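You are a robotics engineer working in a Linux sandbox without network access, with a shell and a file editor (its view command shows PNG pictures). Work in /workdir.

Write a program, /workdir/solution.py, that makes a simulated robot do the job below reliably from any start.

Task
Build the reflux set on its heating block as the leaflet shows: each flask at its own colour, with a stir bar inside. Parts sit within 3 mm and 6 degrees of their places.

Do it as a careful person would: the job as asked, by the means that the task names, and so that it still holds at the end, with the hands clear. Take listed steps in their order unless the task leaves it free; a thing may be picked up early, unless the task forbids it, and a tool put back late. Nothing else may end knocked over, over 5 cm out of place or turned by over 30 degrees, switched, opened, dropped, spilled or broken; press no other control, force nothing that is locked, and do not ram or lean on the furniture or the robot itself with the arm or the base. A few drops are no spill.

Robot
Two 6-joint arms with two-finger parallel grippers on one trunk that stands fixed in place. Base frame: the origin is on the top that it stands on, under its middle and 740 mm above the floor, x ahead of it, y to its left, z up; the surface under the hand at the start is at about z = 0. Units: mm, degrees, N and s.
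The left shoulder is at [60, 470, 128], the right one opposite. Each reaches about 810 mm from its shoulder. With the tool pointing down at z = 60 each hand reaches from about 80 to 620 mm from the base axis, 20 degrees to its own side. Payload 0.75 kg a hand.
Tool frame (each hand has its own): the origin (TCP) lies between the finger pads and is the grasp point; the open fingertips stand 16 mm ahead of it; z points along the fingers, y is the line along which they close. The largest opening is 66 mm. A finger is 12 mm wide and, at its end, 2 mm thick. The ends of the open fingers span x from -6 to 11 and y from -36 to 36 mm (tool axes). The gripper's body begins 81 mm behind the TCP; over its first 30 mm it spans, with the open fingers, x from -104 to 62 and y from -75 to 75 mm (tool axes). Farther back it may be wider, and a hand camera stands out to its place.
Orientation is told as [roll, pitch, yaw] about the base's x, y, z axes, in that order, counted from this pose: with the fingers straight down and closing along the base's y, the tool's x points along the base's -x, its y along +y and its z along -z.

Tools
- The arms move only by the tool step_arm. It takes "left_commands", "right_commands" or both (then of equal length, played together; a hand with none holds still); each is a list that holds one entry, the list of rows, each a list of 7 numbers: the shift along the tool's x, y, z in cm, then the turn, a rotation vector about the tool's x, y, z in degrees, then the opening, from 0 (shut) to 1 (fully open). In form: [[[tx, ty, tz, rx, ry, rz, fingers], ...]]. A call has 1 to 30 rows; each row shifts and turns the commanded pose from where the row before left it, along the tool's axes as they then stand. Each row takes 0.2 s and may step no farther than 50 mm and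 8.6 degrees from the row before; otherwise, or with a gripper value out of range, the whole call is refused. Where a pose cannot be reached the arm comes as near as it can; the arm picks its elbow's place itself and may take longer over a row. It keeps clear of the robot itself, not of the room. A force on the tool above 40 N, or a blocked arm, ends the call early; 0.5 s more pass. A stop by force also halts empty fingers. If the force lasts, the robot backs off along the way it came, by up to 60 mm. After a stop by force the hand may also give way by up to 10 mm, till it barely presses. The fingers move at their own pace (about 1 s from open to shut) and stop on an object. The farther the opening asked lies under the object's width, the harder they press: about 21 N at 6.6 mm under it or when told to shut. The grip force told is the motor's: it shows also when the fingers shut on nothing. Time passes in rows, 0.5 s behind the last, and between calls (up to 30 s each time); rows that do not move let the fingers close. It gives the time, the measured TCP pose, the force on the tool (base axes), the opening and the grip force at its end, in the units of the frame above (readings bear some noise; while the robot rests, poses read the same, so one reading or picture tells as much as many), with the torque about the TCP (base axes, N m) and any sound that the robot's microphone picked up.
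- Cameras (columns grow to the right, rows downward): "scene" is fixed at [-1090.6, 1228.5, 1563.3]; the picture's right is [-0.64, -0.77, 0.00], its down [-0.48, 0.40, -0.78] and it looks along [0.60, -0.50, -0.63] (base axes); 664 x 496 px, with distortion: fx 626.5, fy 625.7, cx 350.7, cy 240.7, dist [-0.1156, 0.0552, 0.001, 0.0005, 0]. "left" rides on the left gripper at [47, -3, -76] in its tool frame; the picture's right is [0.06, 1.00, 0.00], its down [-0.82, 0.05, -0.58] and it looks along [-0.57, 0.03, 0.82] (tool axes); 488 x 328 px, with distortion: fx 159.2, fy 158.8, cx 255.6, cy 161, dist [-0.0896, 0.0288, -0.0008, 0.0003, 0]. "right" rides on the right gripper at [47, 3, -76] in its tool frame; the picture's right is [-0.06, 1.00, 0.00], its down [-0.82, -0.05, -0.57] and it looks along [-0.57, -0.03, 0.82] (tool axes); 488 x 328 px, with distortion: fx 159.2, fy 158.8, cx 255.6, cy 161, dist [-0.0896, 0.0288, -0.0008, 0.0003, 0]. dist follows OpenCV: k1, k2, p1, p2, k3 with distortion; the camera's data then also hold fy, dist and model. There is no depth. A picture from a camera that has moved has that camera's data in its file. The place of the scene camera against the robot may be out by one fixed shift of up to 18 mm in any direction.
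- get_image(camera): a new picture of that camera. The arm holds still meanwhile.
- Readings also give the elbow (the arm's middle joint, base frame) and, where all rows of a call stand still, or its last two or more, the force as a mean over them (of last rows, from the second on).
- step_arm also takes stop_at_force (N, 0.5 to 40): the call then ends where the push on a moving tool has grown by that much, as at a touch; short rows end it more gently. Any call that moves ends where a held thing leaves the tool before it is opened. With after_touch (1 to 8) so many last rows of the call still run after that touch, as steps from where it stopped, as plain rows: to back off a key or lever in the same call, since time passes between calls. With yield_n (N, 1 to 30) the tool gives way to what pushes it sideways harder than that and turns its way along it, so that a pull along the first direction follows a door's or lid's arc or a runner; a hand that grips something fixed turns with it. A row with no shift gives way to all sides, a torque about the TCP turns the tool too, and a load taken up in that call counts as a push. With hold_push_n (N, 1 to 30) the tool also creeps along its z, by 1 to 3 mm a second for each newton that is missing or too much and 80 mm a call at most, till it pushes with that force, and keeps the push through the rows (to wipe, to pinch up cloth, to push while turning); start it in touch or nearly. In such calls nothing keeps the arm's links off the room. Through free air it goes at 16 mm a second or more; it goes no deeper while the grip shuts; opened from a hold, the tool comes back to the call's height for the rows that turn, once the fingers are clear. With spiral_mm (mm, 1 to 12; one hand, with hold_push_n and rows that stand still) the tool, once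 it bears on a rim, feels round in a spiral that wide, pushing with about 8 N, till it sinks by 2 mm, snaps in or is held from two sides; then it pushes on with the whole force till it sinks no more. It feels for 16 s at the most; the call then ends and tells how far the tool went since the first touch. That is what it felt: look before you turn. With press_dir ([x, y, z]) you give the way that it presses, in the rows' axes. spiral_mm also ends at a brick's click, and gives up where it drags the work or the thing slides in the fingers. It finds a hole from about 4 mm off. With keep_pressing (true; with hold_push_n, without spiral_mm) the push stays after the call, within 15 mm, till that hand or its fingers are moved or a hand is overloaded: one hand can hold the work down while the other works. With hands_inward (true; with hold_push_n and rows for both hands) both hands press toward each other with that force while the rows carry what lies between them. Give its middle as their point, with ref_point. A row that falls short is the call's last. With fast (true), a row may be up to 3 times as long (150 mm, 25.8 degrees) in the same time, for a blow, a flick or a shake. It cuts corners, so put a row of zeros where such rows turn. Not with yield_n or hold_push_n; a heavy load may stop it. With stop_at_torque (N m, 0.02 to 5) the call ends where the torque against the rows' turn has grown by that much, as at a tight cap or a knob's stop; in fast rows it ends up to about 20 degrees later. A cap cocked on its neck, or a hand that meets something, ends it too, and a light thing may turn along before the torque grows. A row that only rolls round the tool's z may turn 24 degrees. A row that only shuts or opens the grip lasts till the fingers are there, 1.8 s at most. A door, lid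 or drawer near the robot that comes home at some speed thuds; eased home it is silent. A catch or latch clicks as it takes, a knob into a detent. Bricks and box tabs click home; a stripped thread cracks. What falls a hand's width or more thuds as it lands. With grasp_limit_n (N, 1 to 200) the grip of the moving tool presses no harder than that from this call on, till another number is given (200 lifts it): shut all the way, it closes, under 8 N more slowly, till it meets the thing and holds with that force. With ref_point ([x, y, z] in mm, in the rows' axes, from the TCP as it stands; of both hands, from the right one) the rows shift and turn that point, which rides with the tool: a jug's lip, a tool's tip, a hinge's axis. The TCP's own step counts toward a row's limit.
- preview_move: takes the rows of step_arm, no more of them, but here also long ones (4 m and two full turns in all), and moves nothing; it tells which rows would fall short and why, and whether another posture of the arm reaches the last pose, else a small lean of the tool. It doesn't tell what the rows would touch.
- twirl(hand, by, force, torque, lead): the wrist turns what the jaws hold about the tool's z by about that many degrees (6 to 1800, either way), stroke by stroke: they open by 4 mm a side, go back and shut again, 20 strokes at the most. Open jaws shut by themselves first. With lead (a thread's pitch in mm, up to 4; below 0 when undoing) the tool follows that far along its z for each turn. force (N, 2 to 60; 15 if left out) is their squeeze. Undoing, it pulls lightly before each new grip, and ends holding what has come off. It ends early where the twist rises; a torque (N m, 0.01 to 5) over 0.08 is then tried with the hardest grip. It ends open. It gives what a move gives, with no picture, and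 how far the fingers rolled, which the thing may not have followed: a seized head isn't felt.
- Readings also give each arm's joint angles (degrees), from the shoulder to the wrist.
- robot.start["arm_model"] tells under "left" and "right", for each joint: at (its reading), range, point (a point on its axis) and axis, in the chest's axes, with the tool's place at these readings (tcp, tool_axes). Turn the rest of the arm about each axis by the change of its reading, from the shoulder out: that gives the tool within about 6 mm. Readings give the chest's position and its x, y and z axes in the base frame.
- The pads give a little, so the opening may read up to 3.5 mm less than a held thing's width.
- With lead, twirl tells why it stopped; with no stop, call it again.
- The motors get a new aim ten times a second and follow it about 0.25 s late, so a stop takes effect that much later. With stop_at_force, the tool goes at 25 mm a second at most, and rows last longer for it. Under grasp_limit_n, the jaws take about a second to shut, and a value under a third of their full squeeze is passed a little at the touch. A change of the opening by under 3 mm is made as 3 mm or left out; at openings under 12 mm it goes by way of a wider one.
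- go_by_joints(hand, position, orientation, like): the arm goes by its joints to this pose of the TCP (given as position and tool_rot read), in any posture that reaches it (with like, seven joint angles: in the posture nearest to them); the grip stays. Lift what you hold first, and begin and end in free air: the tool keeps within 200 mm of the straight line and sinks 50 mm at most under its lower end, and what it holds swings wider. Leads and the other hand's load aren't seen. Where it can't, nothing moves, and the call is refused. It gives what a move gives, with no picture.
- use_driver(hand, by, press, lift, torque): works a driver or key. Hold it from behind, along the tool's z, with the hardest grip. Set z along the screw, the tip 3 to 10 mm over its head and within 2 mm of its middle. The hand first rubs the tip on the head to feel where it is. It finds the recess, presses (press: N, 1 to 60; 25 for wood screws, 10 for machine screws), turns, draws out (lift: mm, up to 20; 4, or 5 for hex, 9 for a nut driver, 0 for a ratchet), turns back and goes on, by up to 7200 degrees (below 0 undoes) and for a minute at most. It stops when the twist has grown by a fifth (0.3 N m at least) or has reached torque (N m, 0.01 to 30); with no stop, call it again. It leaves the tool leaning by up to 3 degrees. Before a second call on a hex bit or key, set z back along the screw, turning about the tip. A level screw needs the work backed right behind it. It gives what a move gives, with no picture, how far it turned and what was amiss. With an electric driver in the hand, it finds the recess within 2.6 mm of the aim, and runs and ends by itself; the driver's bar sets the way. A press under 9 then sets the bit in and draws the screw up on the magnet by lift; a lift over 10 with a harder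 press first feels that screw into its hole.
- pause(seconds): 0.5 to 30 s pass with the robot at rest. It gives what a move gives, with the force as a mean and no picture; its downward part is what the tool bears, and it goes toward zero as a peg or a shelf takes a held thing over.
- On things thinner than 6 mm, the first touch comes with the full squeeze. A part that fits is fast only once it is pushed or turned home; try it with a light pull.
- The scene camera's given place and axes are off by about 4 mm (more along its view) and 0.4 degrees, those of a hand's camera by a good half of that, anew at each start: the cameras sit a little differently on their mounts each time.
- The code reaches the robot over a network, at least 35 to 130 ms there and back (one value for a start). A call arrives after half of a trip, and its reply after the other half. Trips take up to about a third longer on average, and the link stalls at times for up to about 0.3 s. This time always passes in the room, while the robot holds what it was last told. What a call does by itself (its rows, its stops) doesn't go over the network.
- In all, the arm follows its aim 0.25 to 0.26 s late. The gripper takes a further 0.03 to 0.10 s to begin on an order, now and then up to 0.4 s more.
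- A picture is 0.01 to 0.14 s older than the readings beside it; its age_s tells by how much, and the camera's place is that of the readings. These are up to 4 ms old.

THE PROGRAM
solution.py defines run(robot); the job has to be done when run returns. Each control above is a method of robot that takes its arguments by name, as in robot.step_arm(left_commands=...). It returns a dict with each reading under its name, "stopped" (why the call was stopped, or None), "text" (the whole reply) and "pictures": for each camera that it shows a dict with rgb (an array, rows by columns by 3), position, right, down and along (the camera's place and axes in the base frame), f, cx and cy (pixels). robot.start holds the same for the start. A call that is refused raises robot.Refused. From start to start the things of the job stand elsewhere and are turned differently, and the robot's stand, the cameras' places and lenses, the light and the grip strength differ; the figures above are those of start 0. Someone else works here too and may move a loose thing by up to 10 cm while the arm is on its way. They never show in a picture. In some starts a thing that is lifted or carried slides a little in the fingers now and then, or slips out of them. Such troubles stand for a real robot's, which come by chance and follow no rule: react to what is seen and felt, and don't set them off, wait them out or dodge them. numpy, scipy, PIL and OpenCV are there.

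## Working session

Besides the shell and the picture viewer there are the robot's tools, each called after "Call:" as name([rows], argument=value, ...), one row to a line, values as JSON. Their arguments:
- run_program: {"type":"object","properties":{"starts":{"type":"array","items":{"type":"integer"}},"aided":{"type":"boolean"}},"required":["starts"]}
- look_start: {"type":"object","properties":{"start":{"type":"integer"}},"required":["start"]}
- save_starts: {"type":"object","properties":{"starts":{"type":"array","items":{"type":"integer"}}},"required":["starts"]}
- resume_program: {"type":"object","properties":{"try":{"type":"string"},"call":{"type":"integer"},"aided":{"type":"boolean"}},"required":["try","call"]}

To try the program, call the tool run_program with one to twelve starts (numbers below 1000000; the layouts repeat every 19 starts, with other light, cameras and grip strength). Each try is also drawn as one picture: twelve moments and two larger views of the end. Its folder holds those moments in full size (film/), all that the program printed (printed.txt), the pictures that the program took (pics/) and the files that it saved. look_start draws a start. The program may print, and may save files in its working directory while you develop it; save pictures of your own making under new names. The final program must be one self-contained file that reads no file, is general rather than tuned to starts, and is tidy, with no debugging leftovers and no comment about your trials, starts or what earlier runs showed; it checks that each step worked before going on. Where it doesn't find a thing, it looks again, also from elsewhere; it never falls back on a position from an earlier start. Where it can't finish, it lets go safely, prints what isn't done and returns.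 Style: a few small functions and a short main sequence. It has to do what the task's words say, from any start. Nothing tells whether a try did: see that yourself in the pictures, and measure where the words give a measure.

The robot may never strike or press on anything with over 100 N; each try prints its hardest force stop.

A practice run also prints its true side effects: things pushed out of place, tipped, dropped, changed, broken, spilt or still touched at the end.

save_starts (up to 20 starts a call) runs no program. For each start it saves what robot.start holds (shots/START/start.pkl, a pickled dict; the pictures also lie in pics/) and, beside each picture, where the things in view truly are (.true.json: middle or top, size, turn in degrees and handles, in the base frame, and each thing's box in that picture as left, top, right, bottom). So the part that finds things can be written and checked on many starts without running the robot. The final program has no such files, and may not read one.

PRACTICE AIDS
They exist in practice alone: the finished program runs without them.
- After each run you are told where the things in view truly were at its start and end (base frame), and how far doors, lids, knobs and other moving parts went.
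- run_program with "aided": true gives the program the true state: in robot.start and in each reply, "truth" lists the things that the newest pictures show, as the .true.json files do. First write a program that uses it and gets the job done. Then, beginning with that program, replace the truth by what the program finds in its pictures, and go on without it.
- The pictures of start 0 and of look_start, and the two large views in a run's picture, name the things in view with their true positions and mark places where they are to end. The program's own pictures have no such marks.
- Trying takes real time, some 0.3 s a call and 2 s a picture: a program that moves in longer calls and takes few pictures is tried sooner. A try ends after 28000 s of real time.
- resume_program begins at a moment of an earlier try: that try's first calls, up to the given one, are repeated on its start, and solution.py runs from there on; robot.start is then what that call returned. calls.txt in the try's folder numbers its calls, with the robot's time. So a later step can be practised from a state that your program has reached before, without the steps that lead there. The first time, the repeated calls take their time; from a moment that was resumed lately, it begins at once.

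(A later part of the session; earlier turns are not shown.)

```bash
cd /workdir && ls -la src dev && wc -l src/*.py && cat build.sh final.sh
```

```text
dev:
total 6716
drwxr-xr-x  5 agent agent    4096 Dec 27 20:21 .
drwxr-xr-x 10 agent agent    4096 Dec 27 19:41 ..
drwxr-xr-x  2 agent agent    4096 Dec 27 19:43 __pycache__
drwxr-xr-x  2 agent agent    4096 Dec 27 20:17 bench
-rw-r--r--  1 agent agent    6219 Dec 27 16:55 blk.py
-rw-r--r--  1 agent agent     927 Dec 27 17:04 blk2.py
-rw-r--r--  1 agent agent     893 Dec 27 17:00 blkall.py
-rw-r--r--  1 agent agent     508 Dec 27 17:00 blocks.json
-rw-r--r--  1 agent agent     779 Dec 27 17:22 cal3.pkl
-rw-r--r--  1 agent agent    1091 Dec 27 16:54 cam.py
-rw-r--r--  1 agent agent    1918 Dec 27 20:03 cands.py
-rw-r--r--  1 agent agent     355 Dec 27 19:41 chk.py
-rw-r--r--  1 agent agent    1930 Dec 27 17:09 close.py
-rw-r--r--  1 agent agent    3381 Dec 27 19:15 dv.py
-rw-r--r--  1 agent agent    3583 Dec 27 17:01 expl.py
-rw-r--r--  1 agent agent    1106 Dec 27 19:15 fake.py
-rw-r--r--  1 agent agent   62361 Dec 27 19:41 final.py
-rw-r--r--  1 agent agent 1467212 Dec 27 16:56 fit3.pkl
-rw-r--r--  1 agent agent 5066920 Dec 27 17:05 fitall.pkl
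-rw-r--r--  1 agent agent     983 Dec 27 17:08 fric.py
-rw-r--r--  1 agent agent     738 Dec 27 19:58 hist.py
-rw-r--r--  1 agent agent    1721 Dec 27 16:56 kerr.py
-rw-r--r--  1 agent agent    1968 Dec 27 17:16 kerr2.py
-rw-r--r--  1 agent agent    1551 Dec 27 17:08 kin.py
-rw-r--r--  1 agent agent     974 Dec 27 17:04 ld.py
-rw-r--r--  1 agent agent    1735 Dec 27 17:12 prof.py
-rw-r--r--  1 agent agent    1728 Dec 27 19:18 rec.py
-rw-r--r--  1 agent agent    1137 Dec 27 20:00 slides.py
-rw-r--r--  1 agent agent   71566 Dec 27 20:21 sol.py
drwxr-xr-x  2 agent agent    4096 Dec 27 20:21 src_run17
-rw-r--r--  1 agent agent     272 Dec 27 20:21 t.py
-rw-r--r--  1 agent agent     843 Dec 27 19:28 t2.py
-rw-r--r--  1 agent agent     551 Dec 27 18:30 t3.py
-rw-r--r--  1 agent agent     770 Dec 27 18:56 t_detect.py
-rw-r--r--  1 agent agent     745 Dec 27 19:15 tb.py
-rw-r--r--  1 agent agent    1146 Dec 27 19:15 top.py
-rw-r--r--  1 agent agent   37112 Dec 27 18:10 truth.json
-rw-r--r--  1 agent agent    1867 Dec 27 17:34 tune.py
-rw-r--r--  1 agent agent     268 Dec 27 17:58 x1.py
-rw-r--r--  1 agent agent    2761 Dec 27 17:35 x2.py
-rw-r--r--  1 agent agent    1233 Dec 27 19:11 x3.py
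-rw-r--r--  1 agent agent     223 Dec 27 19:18 x4.py

src:
total 96
drwxr-xr-x  2 agent agent  4096 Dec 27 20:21 .
drwxr-xr-x 10 agent agent  4096 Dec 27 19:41 ..
-rw-r--r--  1 agent agent  3550 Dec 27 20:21 a_core.py
-rw-r--r--  1 agent agent  6302 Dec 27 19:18 b_arm.py
-rw-r--r--  1 agent agent 12297 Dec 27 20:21 c_view.py
-rw-r--r--  1 agent agent  9846 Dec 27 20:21 d_parts.py
-rw-r--r--  1 agent agent  8048 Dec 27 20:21 e_plan.py
-rw-r--r--  1 agent agent  6612 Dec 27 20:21 f_find.py
-rw-r--r--  1 agent agent  5628 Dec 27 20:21 g_job.py
-rw-r--r--  1 agent agent  3258 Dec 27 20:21 h_hands.py
-rw-r--r--  1 agent agent 13042 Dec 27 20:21 i_moves.py
-rw-r--r--  1 agent agent  2983 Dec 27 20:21 j_main.py
  100 src/a_core.py
  122 src/b_arm.py
  238 src/c_view.py
  169 src/d_parts.py
  156 src/e_plan.py
  121 src/f_find.py
  127 src/g_job.py
   60 src/h_hands.py
  259 src/i_moves.py
   85 src/j_main.py
 1437 total
#!/bin/sh
cd /workdir; cat src/[a-z]_*.py > dev/sol.py
#!/bin/sh
cd /workdir; cat src/[a-z]_*.py | grep -v '#D$' > dev/final.py; python3 -c "import ast;ast.parse(open('/workdir/dev/final.py').read())"; wc -l dev/final.py
```

```bash
cd /workdir && cat src/a_core.py src/b_arm.py src/c_view.py
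```

```text
"""Builds the reflux set on its heating block, using the two hand cameras.

Lengths are in mm and angles in degrees. A pose is a 4 x 4 matrix; most functions also take stacks of them.
"""
from collections import namedtuple
from contextlib import suppress
from copy import copy
from itertools import product

import cv2
import numpy as np
from numpy.linalg import inv, norm
from scipy.ndimage import maximum_filter
from scipy.spatial.transform import Rotation

X, Y, Z = np.eye(3)


def trace(*a): pass  #D
LOG = dict(views=[], moves=[], notes=[])  #D
class Failed(Exception):
    """A step did not work; the text says what went wrong."""


# ---------------------------------------------------------------- poses

def pose(place=(0, 0, 0), turn=(0, 0, 0)):
    place, turn = np.broadcast_arrays(np.array(place, float), np.array(turn, float))
    out = np.tile(np.eye(4), (*place.shape[:-1], 1, 1))
    out[..., :3, :3] = Rotation.from_rotvec(np.radians(turn).reshape(-1, 3)).as_matrix().reshape(*place.shape, 3)
    out[..., :3, 3] = place
    return out


def shift(axis, length):
    return pose(np.multiply.outer(length, axis))


def spin(axis, angle):
    return pose(turn=np.multiply.outer(angle, axis))


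def carry(frame, points):
    return points @ frame[..., :3, :3].swapaxes(-1, -2) + frame[..., None, :3, 3]


def at(frame, point):
    return frame[..., :3, :3] @ point + frame[..., :3, 3]


def turn_of(frame):
    return Rotation.from_matrix(frame[:3, :3]).as_rotvec(degrees=True)


def unit(vectors):
    return vectors / (norm(vectors, axis=-1, keepdims=True) + 1e-9)


def tilt_of(frame):
    return np.degrees(np.arccos(np.clip(frame[..., 2, 2], -1, 1)))


# ---------------------------------------------------------------- kinematics

DOWN = spin(Y, 180)
UPPER_ARM, FOREARM = np.hypot(60, 300), 300
TOOL = pose((199.5, 0, 0), (0, 90, 0))
JOINT_LOW, JOINT_HIGH = np.array([[-170, -98, 20, -165, 16, -169], [170, 66, 150, 165, 121, 169]])


def leaning(heading, lean):
    """The fingers point down and lean toward the heading, with the camera on their underside."""
    return spin(Z, heading) @ spin(Y, -lean) @ DOWN


def shoulder(side):
    return np.array([60, 470 * side, 127.9])


def links(side, joints):
    """Poses of the upper arm, the forearm and the tool."""
    q = np.moveaxis(joints, -1, 0)
    upper = pose(shoulder(side)) @ spin(Z, -side * q[0]) @ spin(Y, q[1])
    fore = upper @ pose((60, 0, 300)) @ spin(Y, q[2] - 90) @ spin(X, -side * q[3])
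    return upper, fore, fore @ shift(X, FOREARM) @ spin(Y, q[4]) @ spin(X, -side * q[5]) @ TOOL


def solve(side, tool):
    """Joint angles for a tool pose, with the elbow up."""
    wrist = tool @ inv(TOOL)
    x, y, z = np.moveaxis(wrist[..., :3, 3] - shoulder(side), -1, 0)
    span = np.clip(np.sqrt(x * x + y * y + z * z), 10, UPPER_ARM + FOREARM - 0.01)
    heading, rise = np.degrees(np.arctan2(y, x)), np.degrees(np.arctan2(z, np.hypot(x, y)))
    upper = rise + np.degrees(np.arccos((span ** 2 + UPPER_ARM ** 2 - FOREARM ** 2) / (2 * span * UPPER_ARM)))
    fore = rise - np.degrees(np.arccos((span ** 2 + FOREARM ** 2 - UPPER_ARM ** 2) / (2 * span * FOREARM)))
    m = spin(Y, fore) @ spin(Z, -heading) @ wrist
    roll, bend, twist = np.degrees([np.arctan2(m[..., 1, 0], -m[..., 2, 0]), np.arccos(np.clip(m[..., 0, 0], -1, 1)),
                                    np.arctan2(m[..., 0, 1], m[..., 0, 2])])
    lift = np.degrees(np.arctan2(300, 60)) - upper
    return np.stack([-side * heading, lift, 90 - lift - fore, -side * roll, bend, -side * twist], -1)


# ---------------------------------------------------------------- moving an arm

OPEN = 66
FRICTION = np.array([0.25, 0.58, 0.45, 0.14, 0.12, 0.28])  # how far each joint trails its aim while it turns
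ARM_ERRORS = [0.5, 0.5, 0.5, 3, 2, 3] + [3, 3, 3, 0.15, 0.15, 0.15] + [5, 5, 1.5, 0.3, 0.3]  # usual sizes, see Arm.adopt


class Arm:
    """Keeps track of one arm's commanded and true joints and steers it through its friction."""

    def __init__(self, robot, name, side):
        self.robot, self.name, self.side = robot, name, side
        self.adopt(np.zeros(len(ARM_ERRORS)))
        self.sag, self.sense, self.bias = np.array([0, 1.0, 0.6, 0, 0, 0]), np.zeros(6), np.zeros(3)
        self.opening, self.load, self.hold, self.grip = OPEN, None, None, None  # grip: the load's pose in the tool frame
        self.read(robot.start)
        self.bias = robot.start["pictures"][name]["position"] - at(self.tool, (47, -2.8 * side, -75.7))
        place = np.add(robot.start[name + "_position"], 15 * Z)
        self.aim = solve(side, pose(place) @ DOWN)
        self.read(robot.go_by_joints(hand=name, position=place.tolist(), orientation=[0, 0, 0]))

    def adopt(self, errors):
        """Takes on the errors of the joint readings, of the camera's place and of the arm's own place."""
        self.offset, self.mount = errors[:6], pose(errors[6:9], errors[9:12])
        self.base = pose(shoulder(self.side) + errors[12:15], (*errors[15:], 0)) @ pose(-shoulder(self.side))

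    def links(self, joints):
        return [self.base @ link for link in links(self.side, joints)]

    def solve(self, tool):
        return solve(self.side, inv(self.base) @ tool)

    def read(self, reply):
        turn = Rotation.from_euler("xyz", reply[self.name + "_tool_rot"], degrees=True).as_rotvec(degrees=True)
        self.motors = solve(self.side, pose(reply[self.name + "_position"] + self.bias, turn) @ DOWN)
        self.gap = reply[self.name + "_finger_gap"]

    @property
    def joints(self):
        return self.motors + self.offset

    @property
    def tool(self):
        return self.links(self.joints)[2]

    def send(self, aims, rest=2):
        """Runs through commanded joint angles, one a row, and rests for some rows."""
        aims = [*aims, *rest * aims[-1:]]
        for first in range(0, len(aims), 30):
            tools = links(self.side, np.array([self.aim, *aims[first:first + 30]]))[2]
            rows = [[*(step[:3, 3] / 10).round(6).tolist(), *turn_of(step).round(6).tolist(), float(self.opening / OPEN)]
                    for step in inv(tools[:-1]) @ tools[1:]]
            reply = self.robot.step_arm(**{self.name + "_commands": [rows]})
            self.read(reply)
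            self.aim = aims[first + len(rows) - 1]
            if "measured one" in reply["text"] or np.abs(self.aim - self.motors)[:3].max() > 5:
                self.aim, self.sense = self.motors, np.zeros(6)
            if reply["stopped"]:
                raise Failed(f"the {self.name} arm was stopped: {reply['stopped']}")

    def lead(self, change):
        """How far the aim has to be ahead of each joint for a change of their angles."""
        self.sense = np.where(np.abs(change) > 0.04, np.sign(change), self.sense)
        return self.sense * FRICTION

    def follow(self, path, pace=40):
        """Moves through true joint angles, at most pace mm a row, and learns how far the joints sag."""
        aims, before = [self.aim], self.joints
        for start, goal in zip([before, *path], path):
            aim = goal - self.offset + self.lead(goal - start) - self.sag
            tools = links(self.side, np.linspace(aims[-1], aim, 13))[2]
            rows = 12 * max(max(norm(step[:3, 3]), 5.5 * norm(turn_of(step))) for step in inv(tools[:-1]) @ tools[1:]) / pace
            aims += list(np.linspace(aims[-1], aim, int(rows) + 2)[1:])
        self.send(aims[1:])
        turned = (self.joints - before) * self.sense > 0.3
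        self.sag += turned * np.repeat((0.7, 0.25), 3) * (self.joints - path[-1]).clip(-0.6, 0.6)

    def slide(self, tool, pace=15):
        """Moves the tool along a straight line."""
        way = inv(self.tool) @ tool
        shares = np.linspace(0, 1, int(norm(way[:3, 3]) / pace) + 2)[1:, None]
        self.follow(self.solve(self.tool @ pose(shares * way[:3, 3], shares * turn_of(way))), pace)

    def nudge(self, change):
        """Turns the joints a little farther than they are aimed."""
        aim = self.aim - self.sense * FRICTION + change
        self.send(list(np.linspace(self.aim, aim + self.lead(change), 3)[1:]))

    def close_in(self, tool, point, way, halts):
        """Brings a point of the hand along a way toward its place in a tool pose, halting so many mm short of it.

        The wrist, which has the least friction, takes up the errors across the way.
        """
        for halt in halts:
            error = at(tool, point) - at(self.tool, point)
            wanted = 0.7 * error + (0.3 * error @ way - halt) * way
            moves = np.array([10 * (self.solve(shift(way, 1) @ self.tool) - self.joints),
                              (0, 0, 0, 1, 0, -np.cos(np.radians(self.joints[4]))), (0, 0, 0, 0, 1, 0)])
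            slopes = 100 * (at(self.links(self.joints + moves / 100)[2], point) - at(self.tool, point))
            self.nudge(np.linalg.solve(slopes @ slopes.T + 0.2 * np.eye(3), slopes @ wanted) @ moves)
            trace("close", halt, at(self.tool, point) - at(tool, point) + halt * way)  #D

    def lower(self, depth, push):
        """Goes straight down by depth, or until what it touches holds it back by push mm, and stops pressing."""
        top, sent, lag = self.tool[2, 3], 0, 0
        while lag < push and sent < depth:
            step = min(push + 1.5 - lag, depth - sent, 8)
            self.nudge(self.solve(shift(Z, -step) @ self.tool) - self.joints)
            sent += step
            lag = sent - (top - self.tool[2, 3])
            trace("lower", sent, at(self.tool, self.grip[:3, 3]))  #D
        self.sense = np.zeros(6)
        self.send([self.motors - self.sag], 1)

    def fingers(self, opening):
        self.opening = min(opening, OPEN)
        self.send([self.aim])

    def look(self):
        return View(self, self.robot.get_image(camera=self.name)["pictures"][self.name])


# ---------------------------------------------------------------- pictures and fitting shapes to them

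FINGER = np.array([(10, 1, 10), (14, 30, -30), (28, 24, -50), (-5, 44, -69), (-50, 32, -85), (-30, 10, -44), (-3, 1, 15)])


class View:
    """A hand camera's picture, scaled so that its usual grey is (1, 1, 1), with the fingers masked."""

    def __init__(self, arm, picture):
        self.arm, self.motors = arm, arm.motors
        self.centre, self.focus = np.array([picture["cx"], picture["cy"]]) - 0.5, np.array([picture["f"], picture["fy"]])
        self.distortion = picture["dist"]
        axes = Rotation.from_matrix(np.transpose([picture[name] for name in ("right", "down", "along")]))
        self.on_tool = inv(links(arm.side, arm.motors)[2]) @ pose(picture["position"], axes.as_rotvec(degrees=True))
        self.correct()
        rgb = cv2.GaussianBlur(np.float32(picture["rgb"]), (0, 0), 0.7) + 1
        self.clear = self.beside_fingers(rgb.max(2))
        free = rgb[self.clear > 0]
        self.rgb = rgb / (np.median(free / free.mean(1, keepdims=True), axis=0) * np.median(free.mean(1)))

    def beside_fingers(self, level):
        """A mask of what lies outside the fingers' outlines and the dark patches that join them."""
        outlines = np.zeros(level.shape, np.uint8)
        for side in (1, -1):
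            cv2.fillPoly(outlines, [np.int32(self.from_hand().project((FINGER + self.arm.gap / 2 * Y) * (1, side, 1)))], 1)
        dark = cv2.morphologyEx(np.uint8(level < 0.36 * np.percentile(level, 80)), cv2.MORPH_OPEN, np.ones((5, 5)))
        patches = cv2.connectedComponents(dark | outlines)[1]
        return cv2.erode(np.uint8(~np.isin(patches, patches[outlines > 0])), np.ones((3, 3)))

    def correct(self):
        self.tool = self.arm.links(self.motors + self.arm.offset)[2]
        self.camera = self.tool @ self.arm.mount @ self.on_tool

    def moved(self, change):
        other = copy(self)
        other.camera = change @ self.camera
        return other

    def from_hand(self):
        """The same picture with the camera placed in the tool's frame, for what the hand holds."""
        return self.moved(inv(self.tool))

    def project(self, points):
        local = (points - self.camera[:3, 3]) @ self.camera[:3, :3]
        x, y = np.moveaxis(local[..., :2] / np.maximum(local[..., 2:], 0.3 * norm(local, axis=-1, keepdims=True)), -1, 0)
        k1, k2, p1, p2, k3 = self.distortion
        r = x * x + y * y
        scale = 1 + r * (k1 + r * (k2 + r * k3)) + 2 * (p1 * y + p2 * x)
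        pixels = np.stack([x * scale + p2 * r, y * scale + p1 * r], -1) * self.focus + self.centre
        return np.where(local[..., 2:] > 0.35 * norm(local, axis=-1, keepdims=True), pixels, -1000)

    def sample(self, pixels):
        """Colours at a grid of pixels, and whether the room is seen there."""
        pixels = np.float32(pixels)
        if not pixels.size:
            return np.ones((*pixels.shape[:2], 3)), np.zeros(pixels.shape[:2], bool)
        return (cv2.remap(self.rgb, pixels, None, cv2.INTER_LINEAR, borderMode=cv2.BORDER_REPLICATE),
                cv2.remap(self.clear, pixels, None, cv2.INTER_NEAREST) > 0)

    def hidden(self, points, solids, beyond=0.5):
        sights = unit(self.camera[:3, 3] - points)[:, None] * (beyond + np.linspace(0, 11, 16)[:, None] ** 2)
        return distance(solids, points[:, None] + sights).min(1) < 0


def is_colour(tint):
    return np.abs(tint).max(1) > 0.5


def match(view, shape, frame, reach, solids=()):
    """Looks across each edge of the shape that no solid hides for the picture's edge, up to reach pixels away.

    An edge is a point, its direction, the way outward and a tint: how its inside differs in colour from its
    outside, or zero if that isn't known. Gives the points, the pixels found, the normals and weights.
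    """
    points, along, outward, tint = shape.edges(at(inv(frame), view.camera[:3, 3]))
    pixels, ahead, beside = view.project(carry(frame, np.array([points, points + along / 9, points + outward / 9])))
    normals = unit(ahead - pixels)[:, ::-1] * (1, -1)
    normals *= np.where(((beside - pixels) * normals).sum(1, keepdims=True) < 0, -1, 1)
    steps = np.arange(-reach - 1, reach + 1.1, 0.5)
    colour, clear = view.sample(pixels[:, None] + normals[:, None] * steps[:, None])
    fall = (colour[:, :-2] - colour[:, 2:]) * (clear[:, :-2] & clear[:, 2:])[..., None]
    slope = np.where(tint.any(1)[:, None], np.einsum("nsc,nc->ns", fall, unit(tint)), norm(fall, axis=2))
    middle, steps = slope[:, 1:-1], steps[2:-2]
    peaks = middle * ((middle >= slope[:, :-2]) & (middle >= slope[:, 2:]) & (slope[:, :-2] * slope[:, 2:] > 0))
    best, each = (np.sqrt(peaks.clip(0)) * np.exp(-0.5 * (steps / reach) ** 2)).argmax(1), np.arange(len(points))
    before, peak, after = (slope[each, best + k] for k in range(3))
    found = steps[best] + 0.25 * (before - after) / np.minimum(before - 2 * peak + after, -1e-6)
    weights = (peaks[each, best] / np.where(is_colour(tint), 0.05, 0.15)).clip(0, 1)
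    seen = clear[:, np.abs(np.arange(clear.shape[1]) - clear.shape[1] // 2) <= 3].all(1)
    seen &= ~view.hidden(carry(frame, points), solids)
    weights[weights < 0.2] = 0
    return points[seen], (pixels + normals * found[:, None])[seen], normals[seen], weights[seen]


def misses(view, frame, matches):
    points, pixels, normals, _ = matches
    return ((view.project(carry(frame, points)) - pixels) * normals).sum(1)


def descend(errors, values, weights, slack, scale):
    """Robust least squares in which each value is expected to be zero within its slack."""
    for _ in range(3):
        now = errors(values)
        slopes = np.array([(errors(values + step) - now) / 0.01 for step in 0.01 * np.eye(len(values))])
        weighted = slopes * weights / (1 + (now / scale) ** 2)
        information = weighted @ slopes.T + np.diag(1 / np.square(slack))
        values = values - np.linalg.solve(information, weighted @ now + values / np.square(slack))
    return values


def fit(shape, frame, views, slack, solids=(), axes=None, reaches=(5, 3, 2, 2)):
    """Moves a shape's pose until its edges lie on those of the views.

    slack says how far it may shift along and turn about the axes (by default the base's, through its middle).
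    Gives the pose and the share of its edges that were found there.
    """
    axes = pose(at(frame, shape.middle)) if axes is None else axes
    values, solids = np.zeros(6), [solid for solid in solids if distance([solid], frame[:3, 3]) < 149]

    def placed(v):
        return axes @ pose(v[:3], v[3:]) @ inv(axes) @ frame

    for reach in reaches:
        found = [match(view, shape, placed(values), reach, solids) for view in views]
        weights = np.concatenate([m[3] for m in found])

        def errors(v):
            there = placed(v)
            return np.concatenate([misses(view, there, m) for view, m in zip(views, found)])

        values = descend(errors, values, weights, slack, reach / 4)
    hits = (np.abs(errors(values)) < 0.8) & (weights > 0)
    return placed(values), hits.sum() / max(len(hits), 40)


# ---------------------------------------------------------------- the heating block

TINTS = {"red": (2, -1, -1), "blue": (-1, 0, 1), "green": (-1, 2, -1), "yellow": (1, 1, -2), "pink": (3, -3, 0),
         "bright": (0.1, 0.1, 0.1), "dark": (-0.1, -0.1, -0.1), "plain": (0, 0, 0), "": (0, 0, 0)}
BLOCK_TOP, WELL_FLOOR = 62, 46
WELLS = {"red": 68, "blue": 0, "green": -68}
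PROBE_HOLE = -120


class Block:
    """The block's edges. Its origin is on the table under the middle well; x points away from the labels."""

    middle = np.array([0, 0, BLOCK_TOP])

    def __init__(self):
        self.rows = []
        angles = np.radians(np.arange(0, 360, 15))
        for colour, y in WELLS.items():
            self.outline([(21.9 * np.cos(a), y + 21.9 * np.sin(a), BLOCK_TOP) for a in angles])
            self.outline([(x, y + 15.85 * side, BLOCK_TOP) for x, side in ((-38.6, -1), (-26.3, -1), (-26.3, 1), (-38.6, 1))],
                         colour, closed=False, pitch=3)
        self.outline([(37.85 * a, y, BLOCK_TOP) for a, y in ((-1, -101.5), (1, -101.5), (1, 108.1), (-1, 108.1))], closed=False)
        self.outline([(37.85 * a, y, 58) for a, y in ((-1, -104), (-1, -137.2), (1, -137.2), (1, -104))], closed=False)
        self.outline([(60 * a, y, 32.3) for a, y in ((-1, -147), (1, -147), (1, 123), (-1, 123))])
        for low, high in ((-101, -85), (-51, -17), (17, 51), (85, 108)):
            self.outline([(-37.85, high, BLOCK_TOP), (-37.85, low, BLOCK_TOP)], closed=False)
        self.rows = np.array(self.rows).swapaxes(0, 1)

    def outline(self, corners, tint="", closed=True, pitch=7):
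        corners = np.array(corners + corners[:closed], float)
        for a, b in zip(corners, corners[1:]):
            count = int(norm(b - a) / pitch) + 1
            self.rows += [(a + (b - a) * (k + 0.5) / count, unit(b - a), np.cross(unit(b - a), Z), TINTS[tint])
                          for k in range(count)]

    def edges(self, eye):
        points = self.rows[0]
        on_the_way = points + (eye - points) * ((BLOCK_TOP - 4 - points[:, 2:]) / (eye[2] - points[:, 2:]))
        hidden = (points[:, 2] < 40) & (np.abs(on_the_way[:, :2] - (0, -14)) < (40, 125)).all(1)
        return self.rows[:, ~hidden]


BLOCK = Block()
BLOCK_BULK = [((-60, -147, 0), (60, 123, 33)), ((-38, -138, 0), (38, 109, 62)), ((-12, -169, 0), (12, 145, 2)),
              ((-5, -162, 0), (5, 138, 6)), ((-76, -128, 0), (-60, -102, 30))]


def showing(rgb, look):
    """How strongly pixels show a look: a brightness, or a hue that is 0 for grey and for other hues."""
    level = rgb.mean(-1)
    if look in ("bright", "dark"):
        return np.log(level.clip(0.3, 2.2)) * (1 if look == "bright" else -1)
    r, g, b = np.moveaxis(rgb, -1, 0) / (level + 0.15)
    if look == "pink":
        return 2 * np.minimum(r + b - 2 * g, 2 * (r - g)).clip(0, 0.25) * (np.maximum(r, b) - g < 0.45)
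    return {"red": r - np.maximum(g, b) - np.abs(g - b), "green": g - np.maximum(r, b), "blue": b - np.maximum(r, g),
            "yellow": np.minimum(r, g) - b}[look].clip(0, 0.5)


def find_block(view):
    """The block's pose as one view has it, or None: first by its three labels, then by its edges."""
    x, y = np.meshgrid(np.arange(60, 480, 2.0), np.arange(-200, 320, 2.0), indexing="ij")
    colour, clear = view.sample(view.project(np.stack([x, y, np.full_like(x, BLOCK_TOP - 2)], -1)))
    marks = {name: cv2.blur(np.float32(showing(colour, name).clip(0, 0.25) * clear), (13, 7)) for name in WELLS}
    best = (0.06, None)
    for yaw in range(-30, 31, 2):
        steps = {name: np.int32(np.rint(-(spin(Z, yaw) @ [-33, well, 0, 0])[:2] / 2)) for name, well in WELLS.items()}
        score = np.min([np.roll(marks[name], steps[name], (0, 1)) for name in WELLS], axis=0)
        score = cv2.blur(score, (5, 3))
        if score.max() > best[0]:
            best = (score.max(), pose((x.flat[score.argmax()], y.flat[score.argmax()], 0), yaw * Z))
    if best[1] is None:
        return None
    frame, share = fit(BLOCK, best[1], [view], (20, 20, 15, 4, 4, 4), reaches=(7, 6, 4, 3, 2, 2))
    return frame if share > 0.55 else None


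def calibrate(arms, sightings):
    """Finds the joint offsets and camera places with which all (view, pose) sightings show one upright block."""
    first = sightings[0][1]
    guess = pose(first[:3, 3] * (1, 1, 0), turn_of(first) * Z)
    slack = [50, 50, 10] + 2 * ARM_ERRORS
    views, values = [view for view, _ in sightings], np.zeros(len(slack))
    found = [match(view, BLOCK, frame, 2) for view, frame in sightings]

    def adopt(v):
        for arm, own in zip(arms, np.split(v[3:], 2)):
            arm.adopt(own)
        for view in views:
            view.correct()
        return pose((v[0], v[1], 0)) @ guess @ spin(Z, v[2])

    def errors(v):
        block = adopt(v)
        return np.concatenate([misses(view, block, m) for view, m in zip(views, found)])

    for scale in (20, 3, 0.7, 0.4):
        values = descend(errors, values, np.concatenate([m[3] for m in found]) / 2, slack, scale)
        if scale < 1:
            found = [match(view, BLOCK, adopt(values), 2) for view in views]
    return adopt(values)
```

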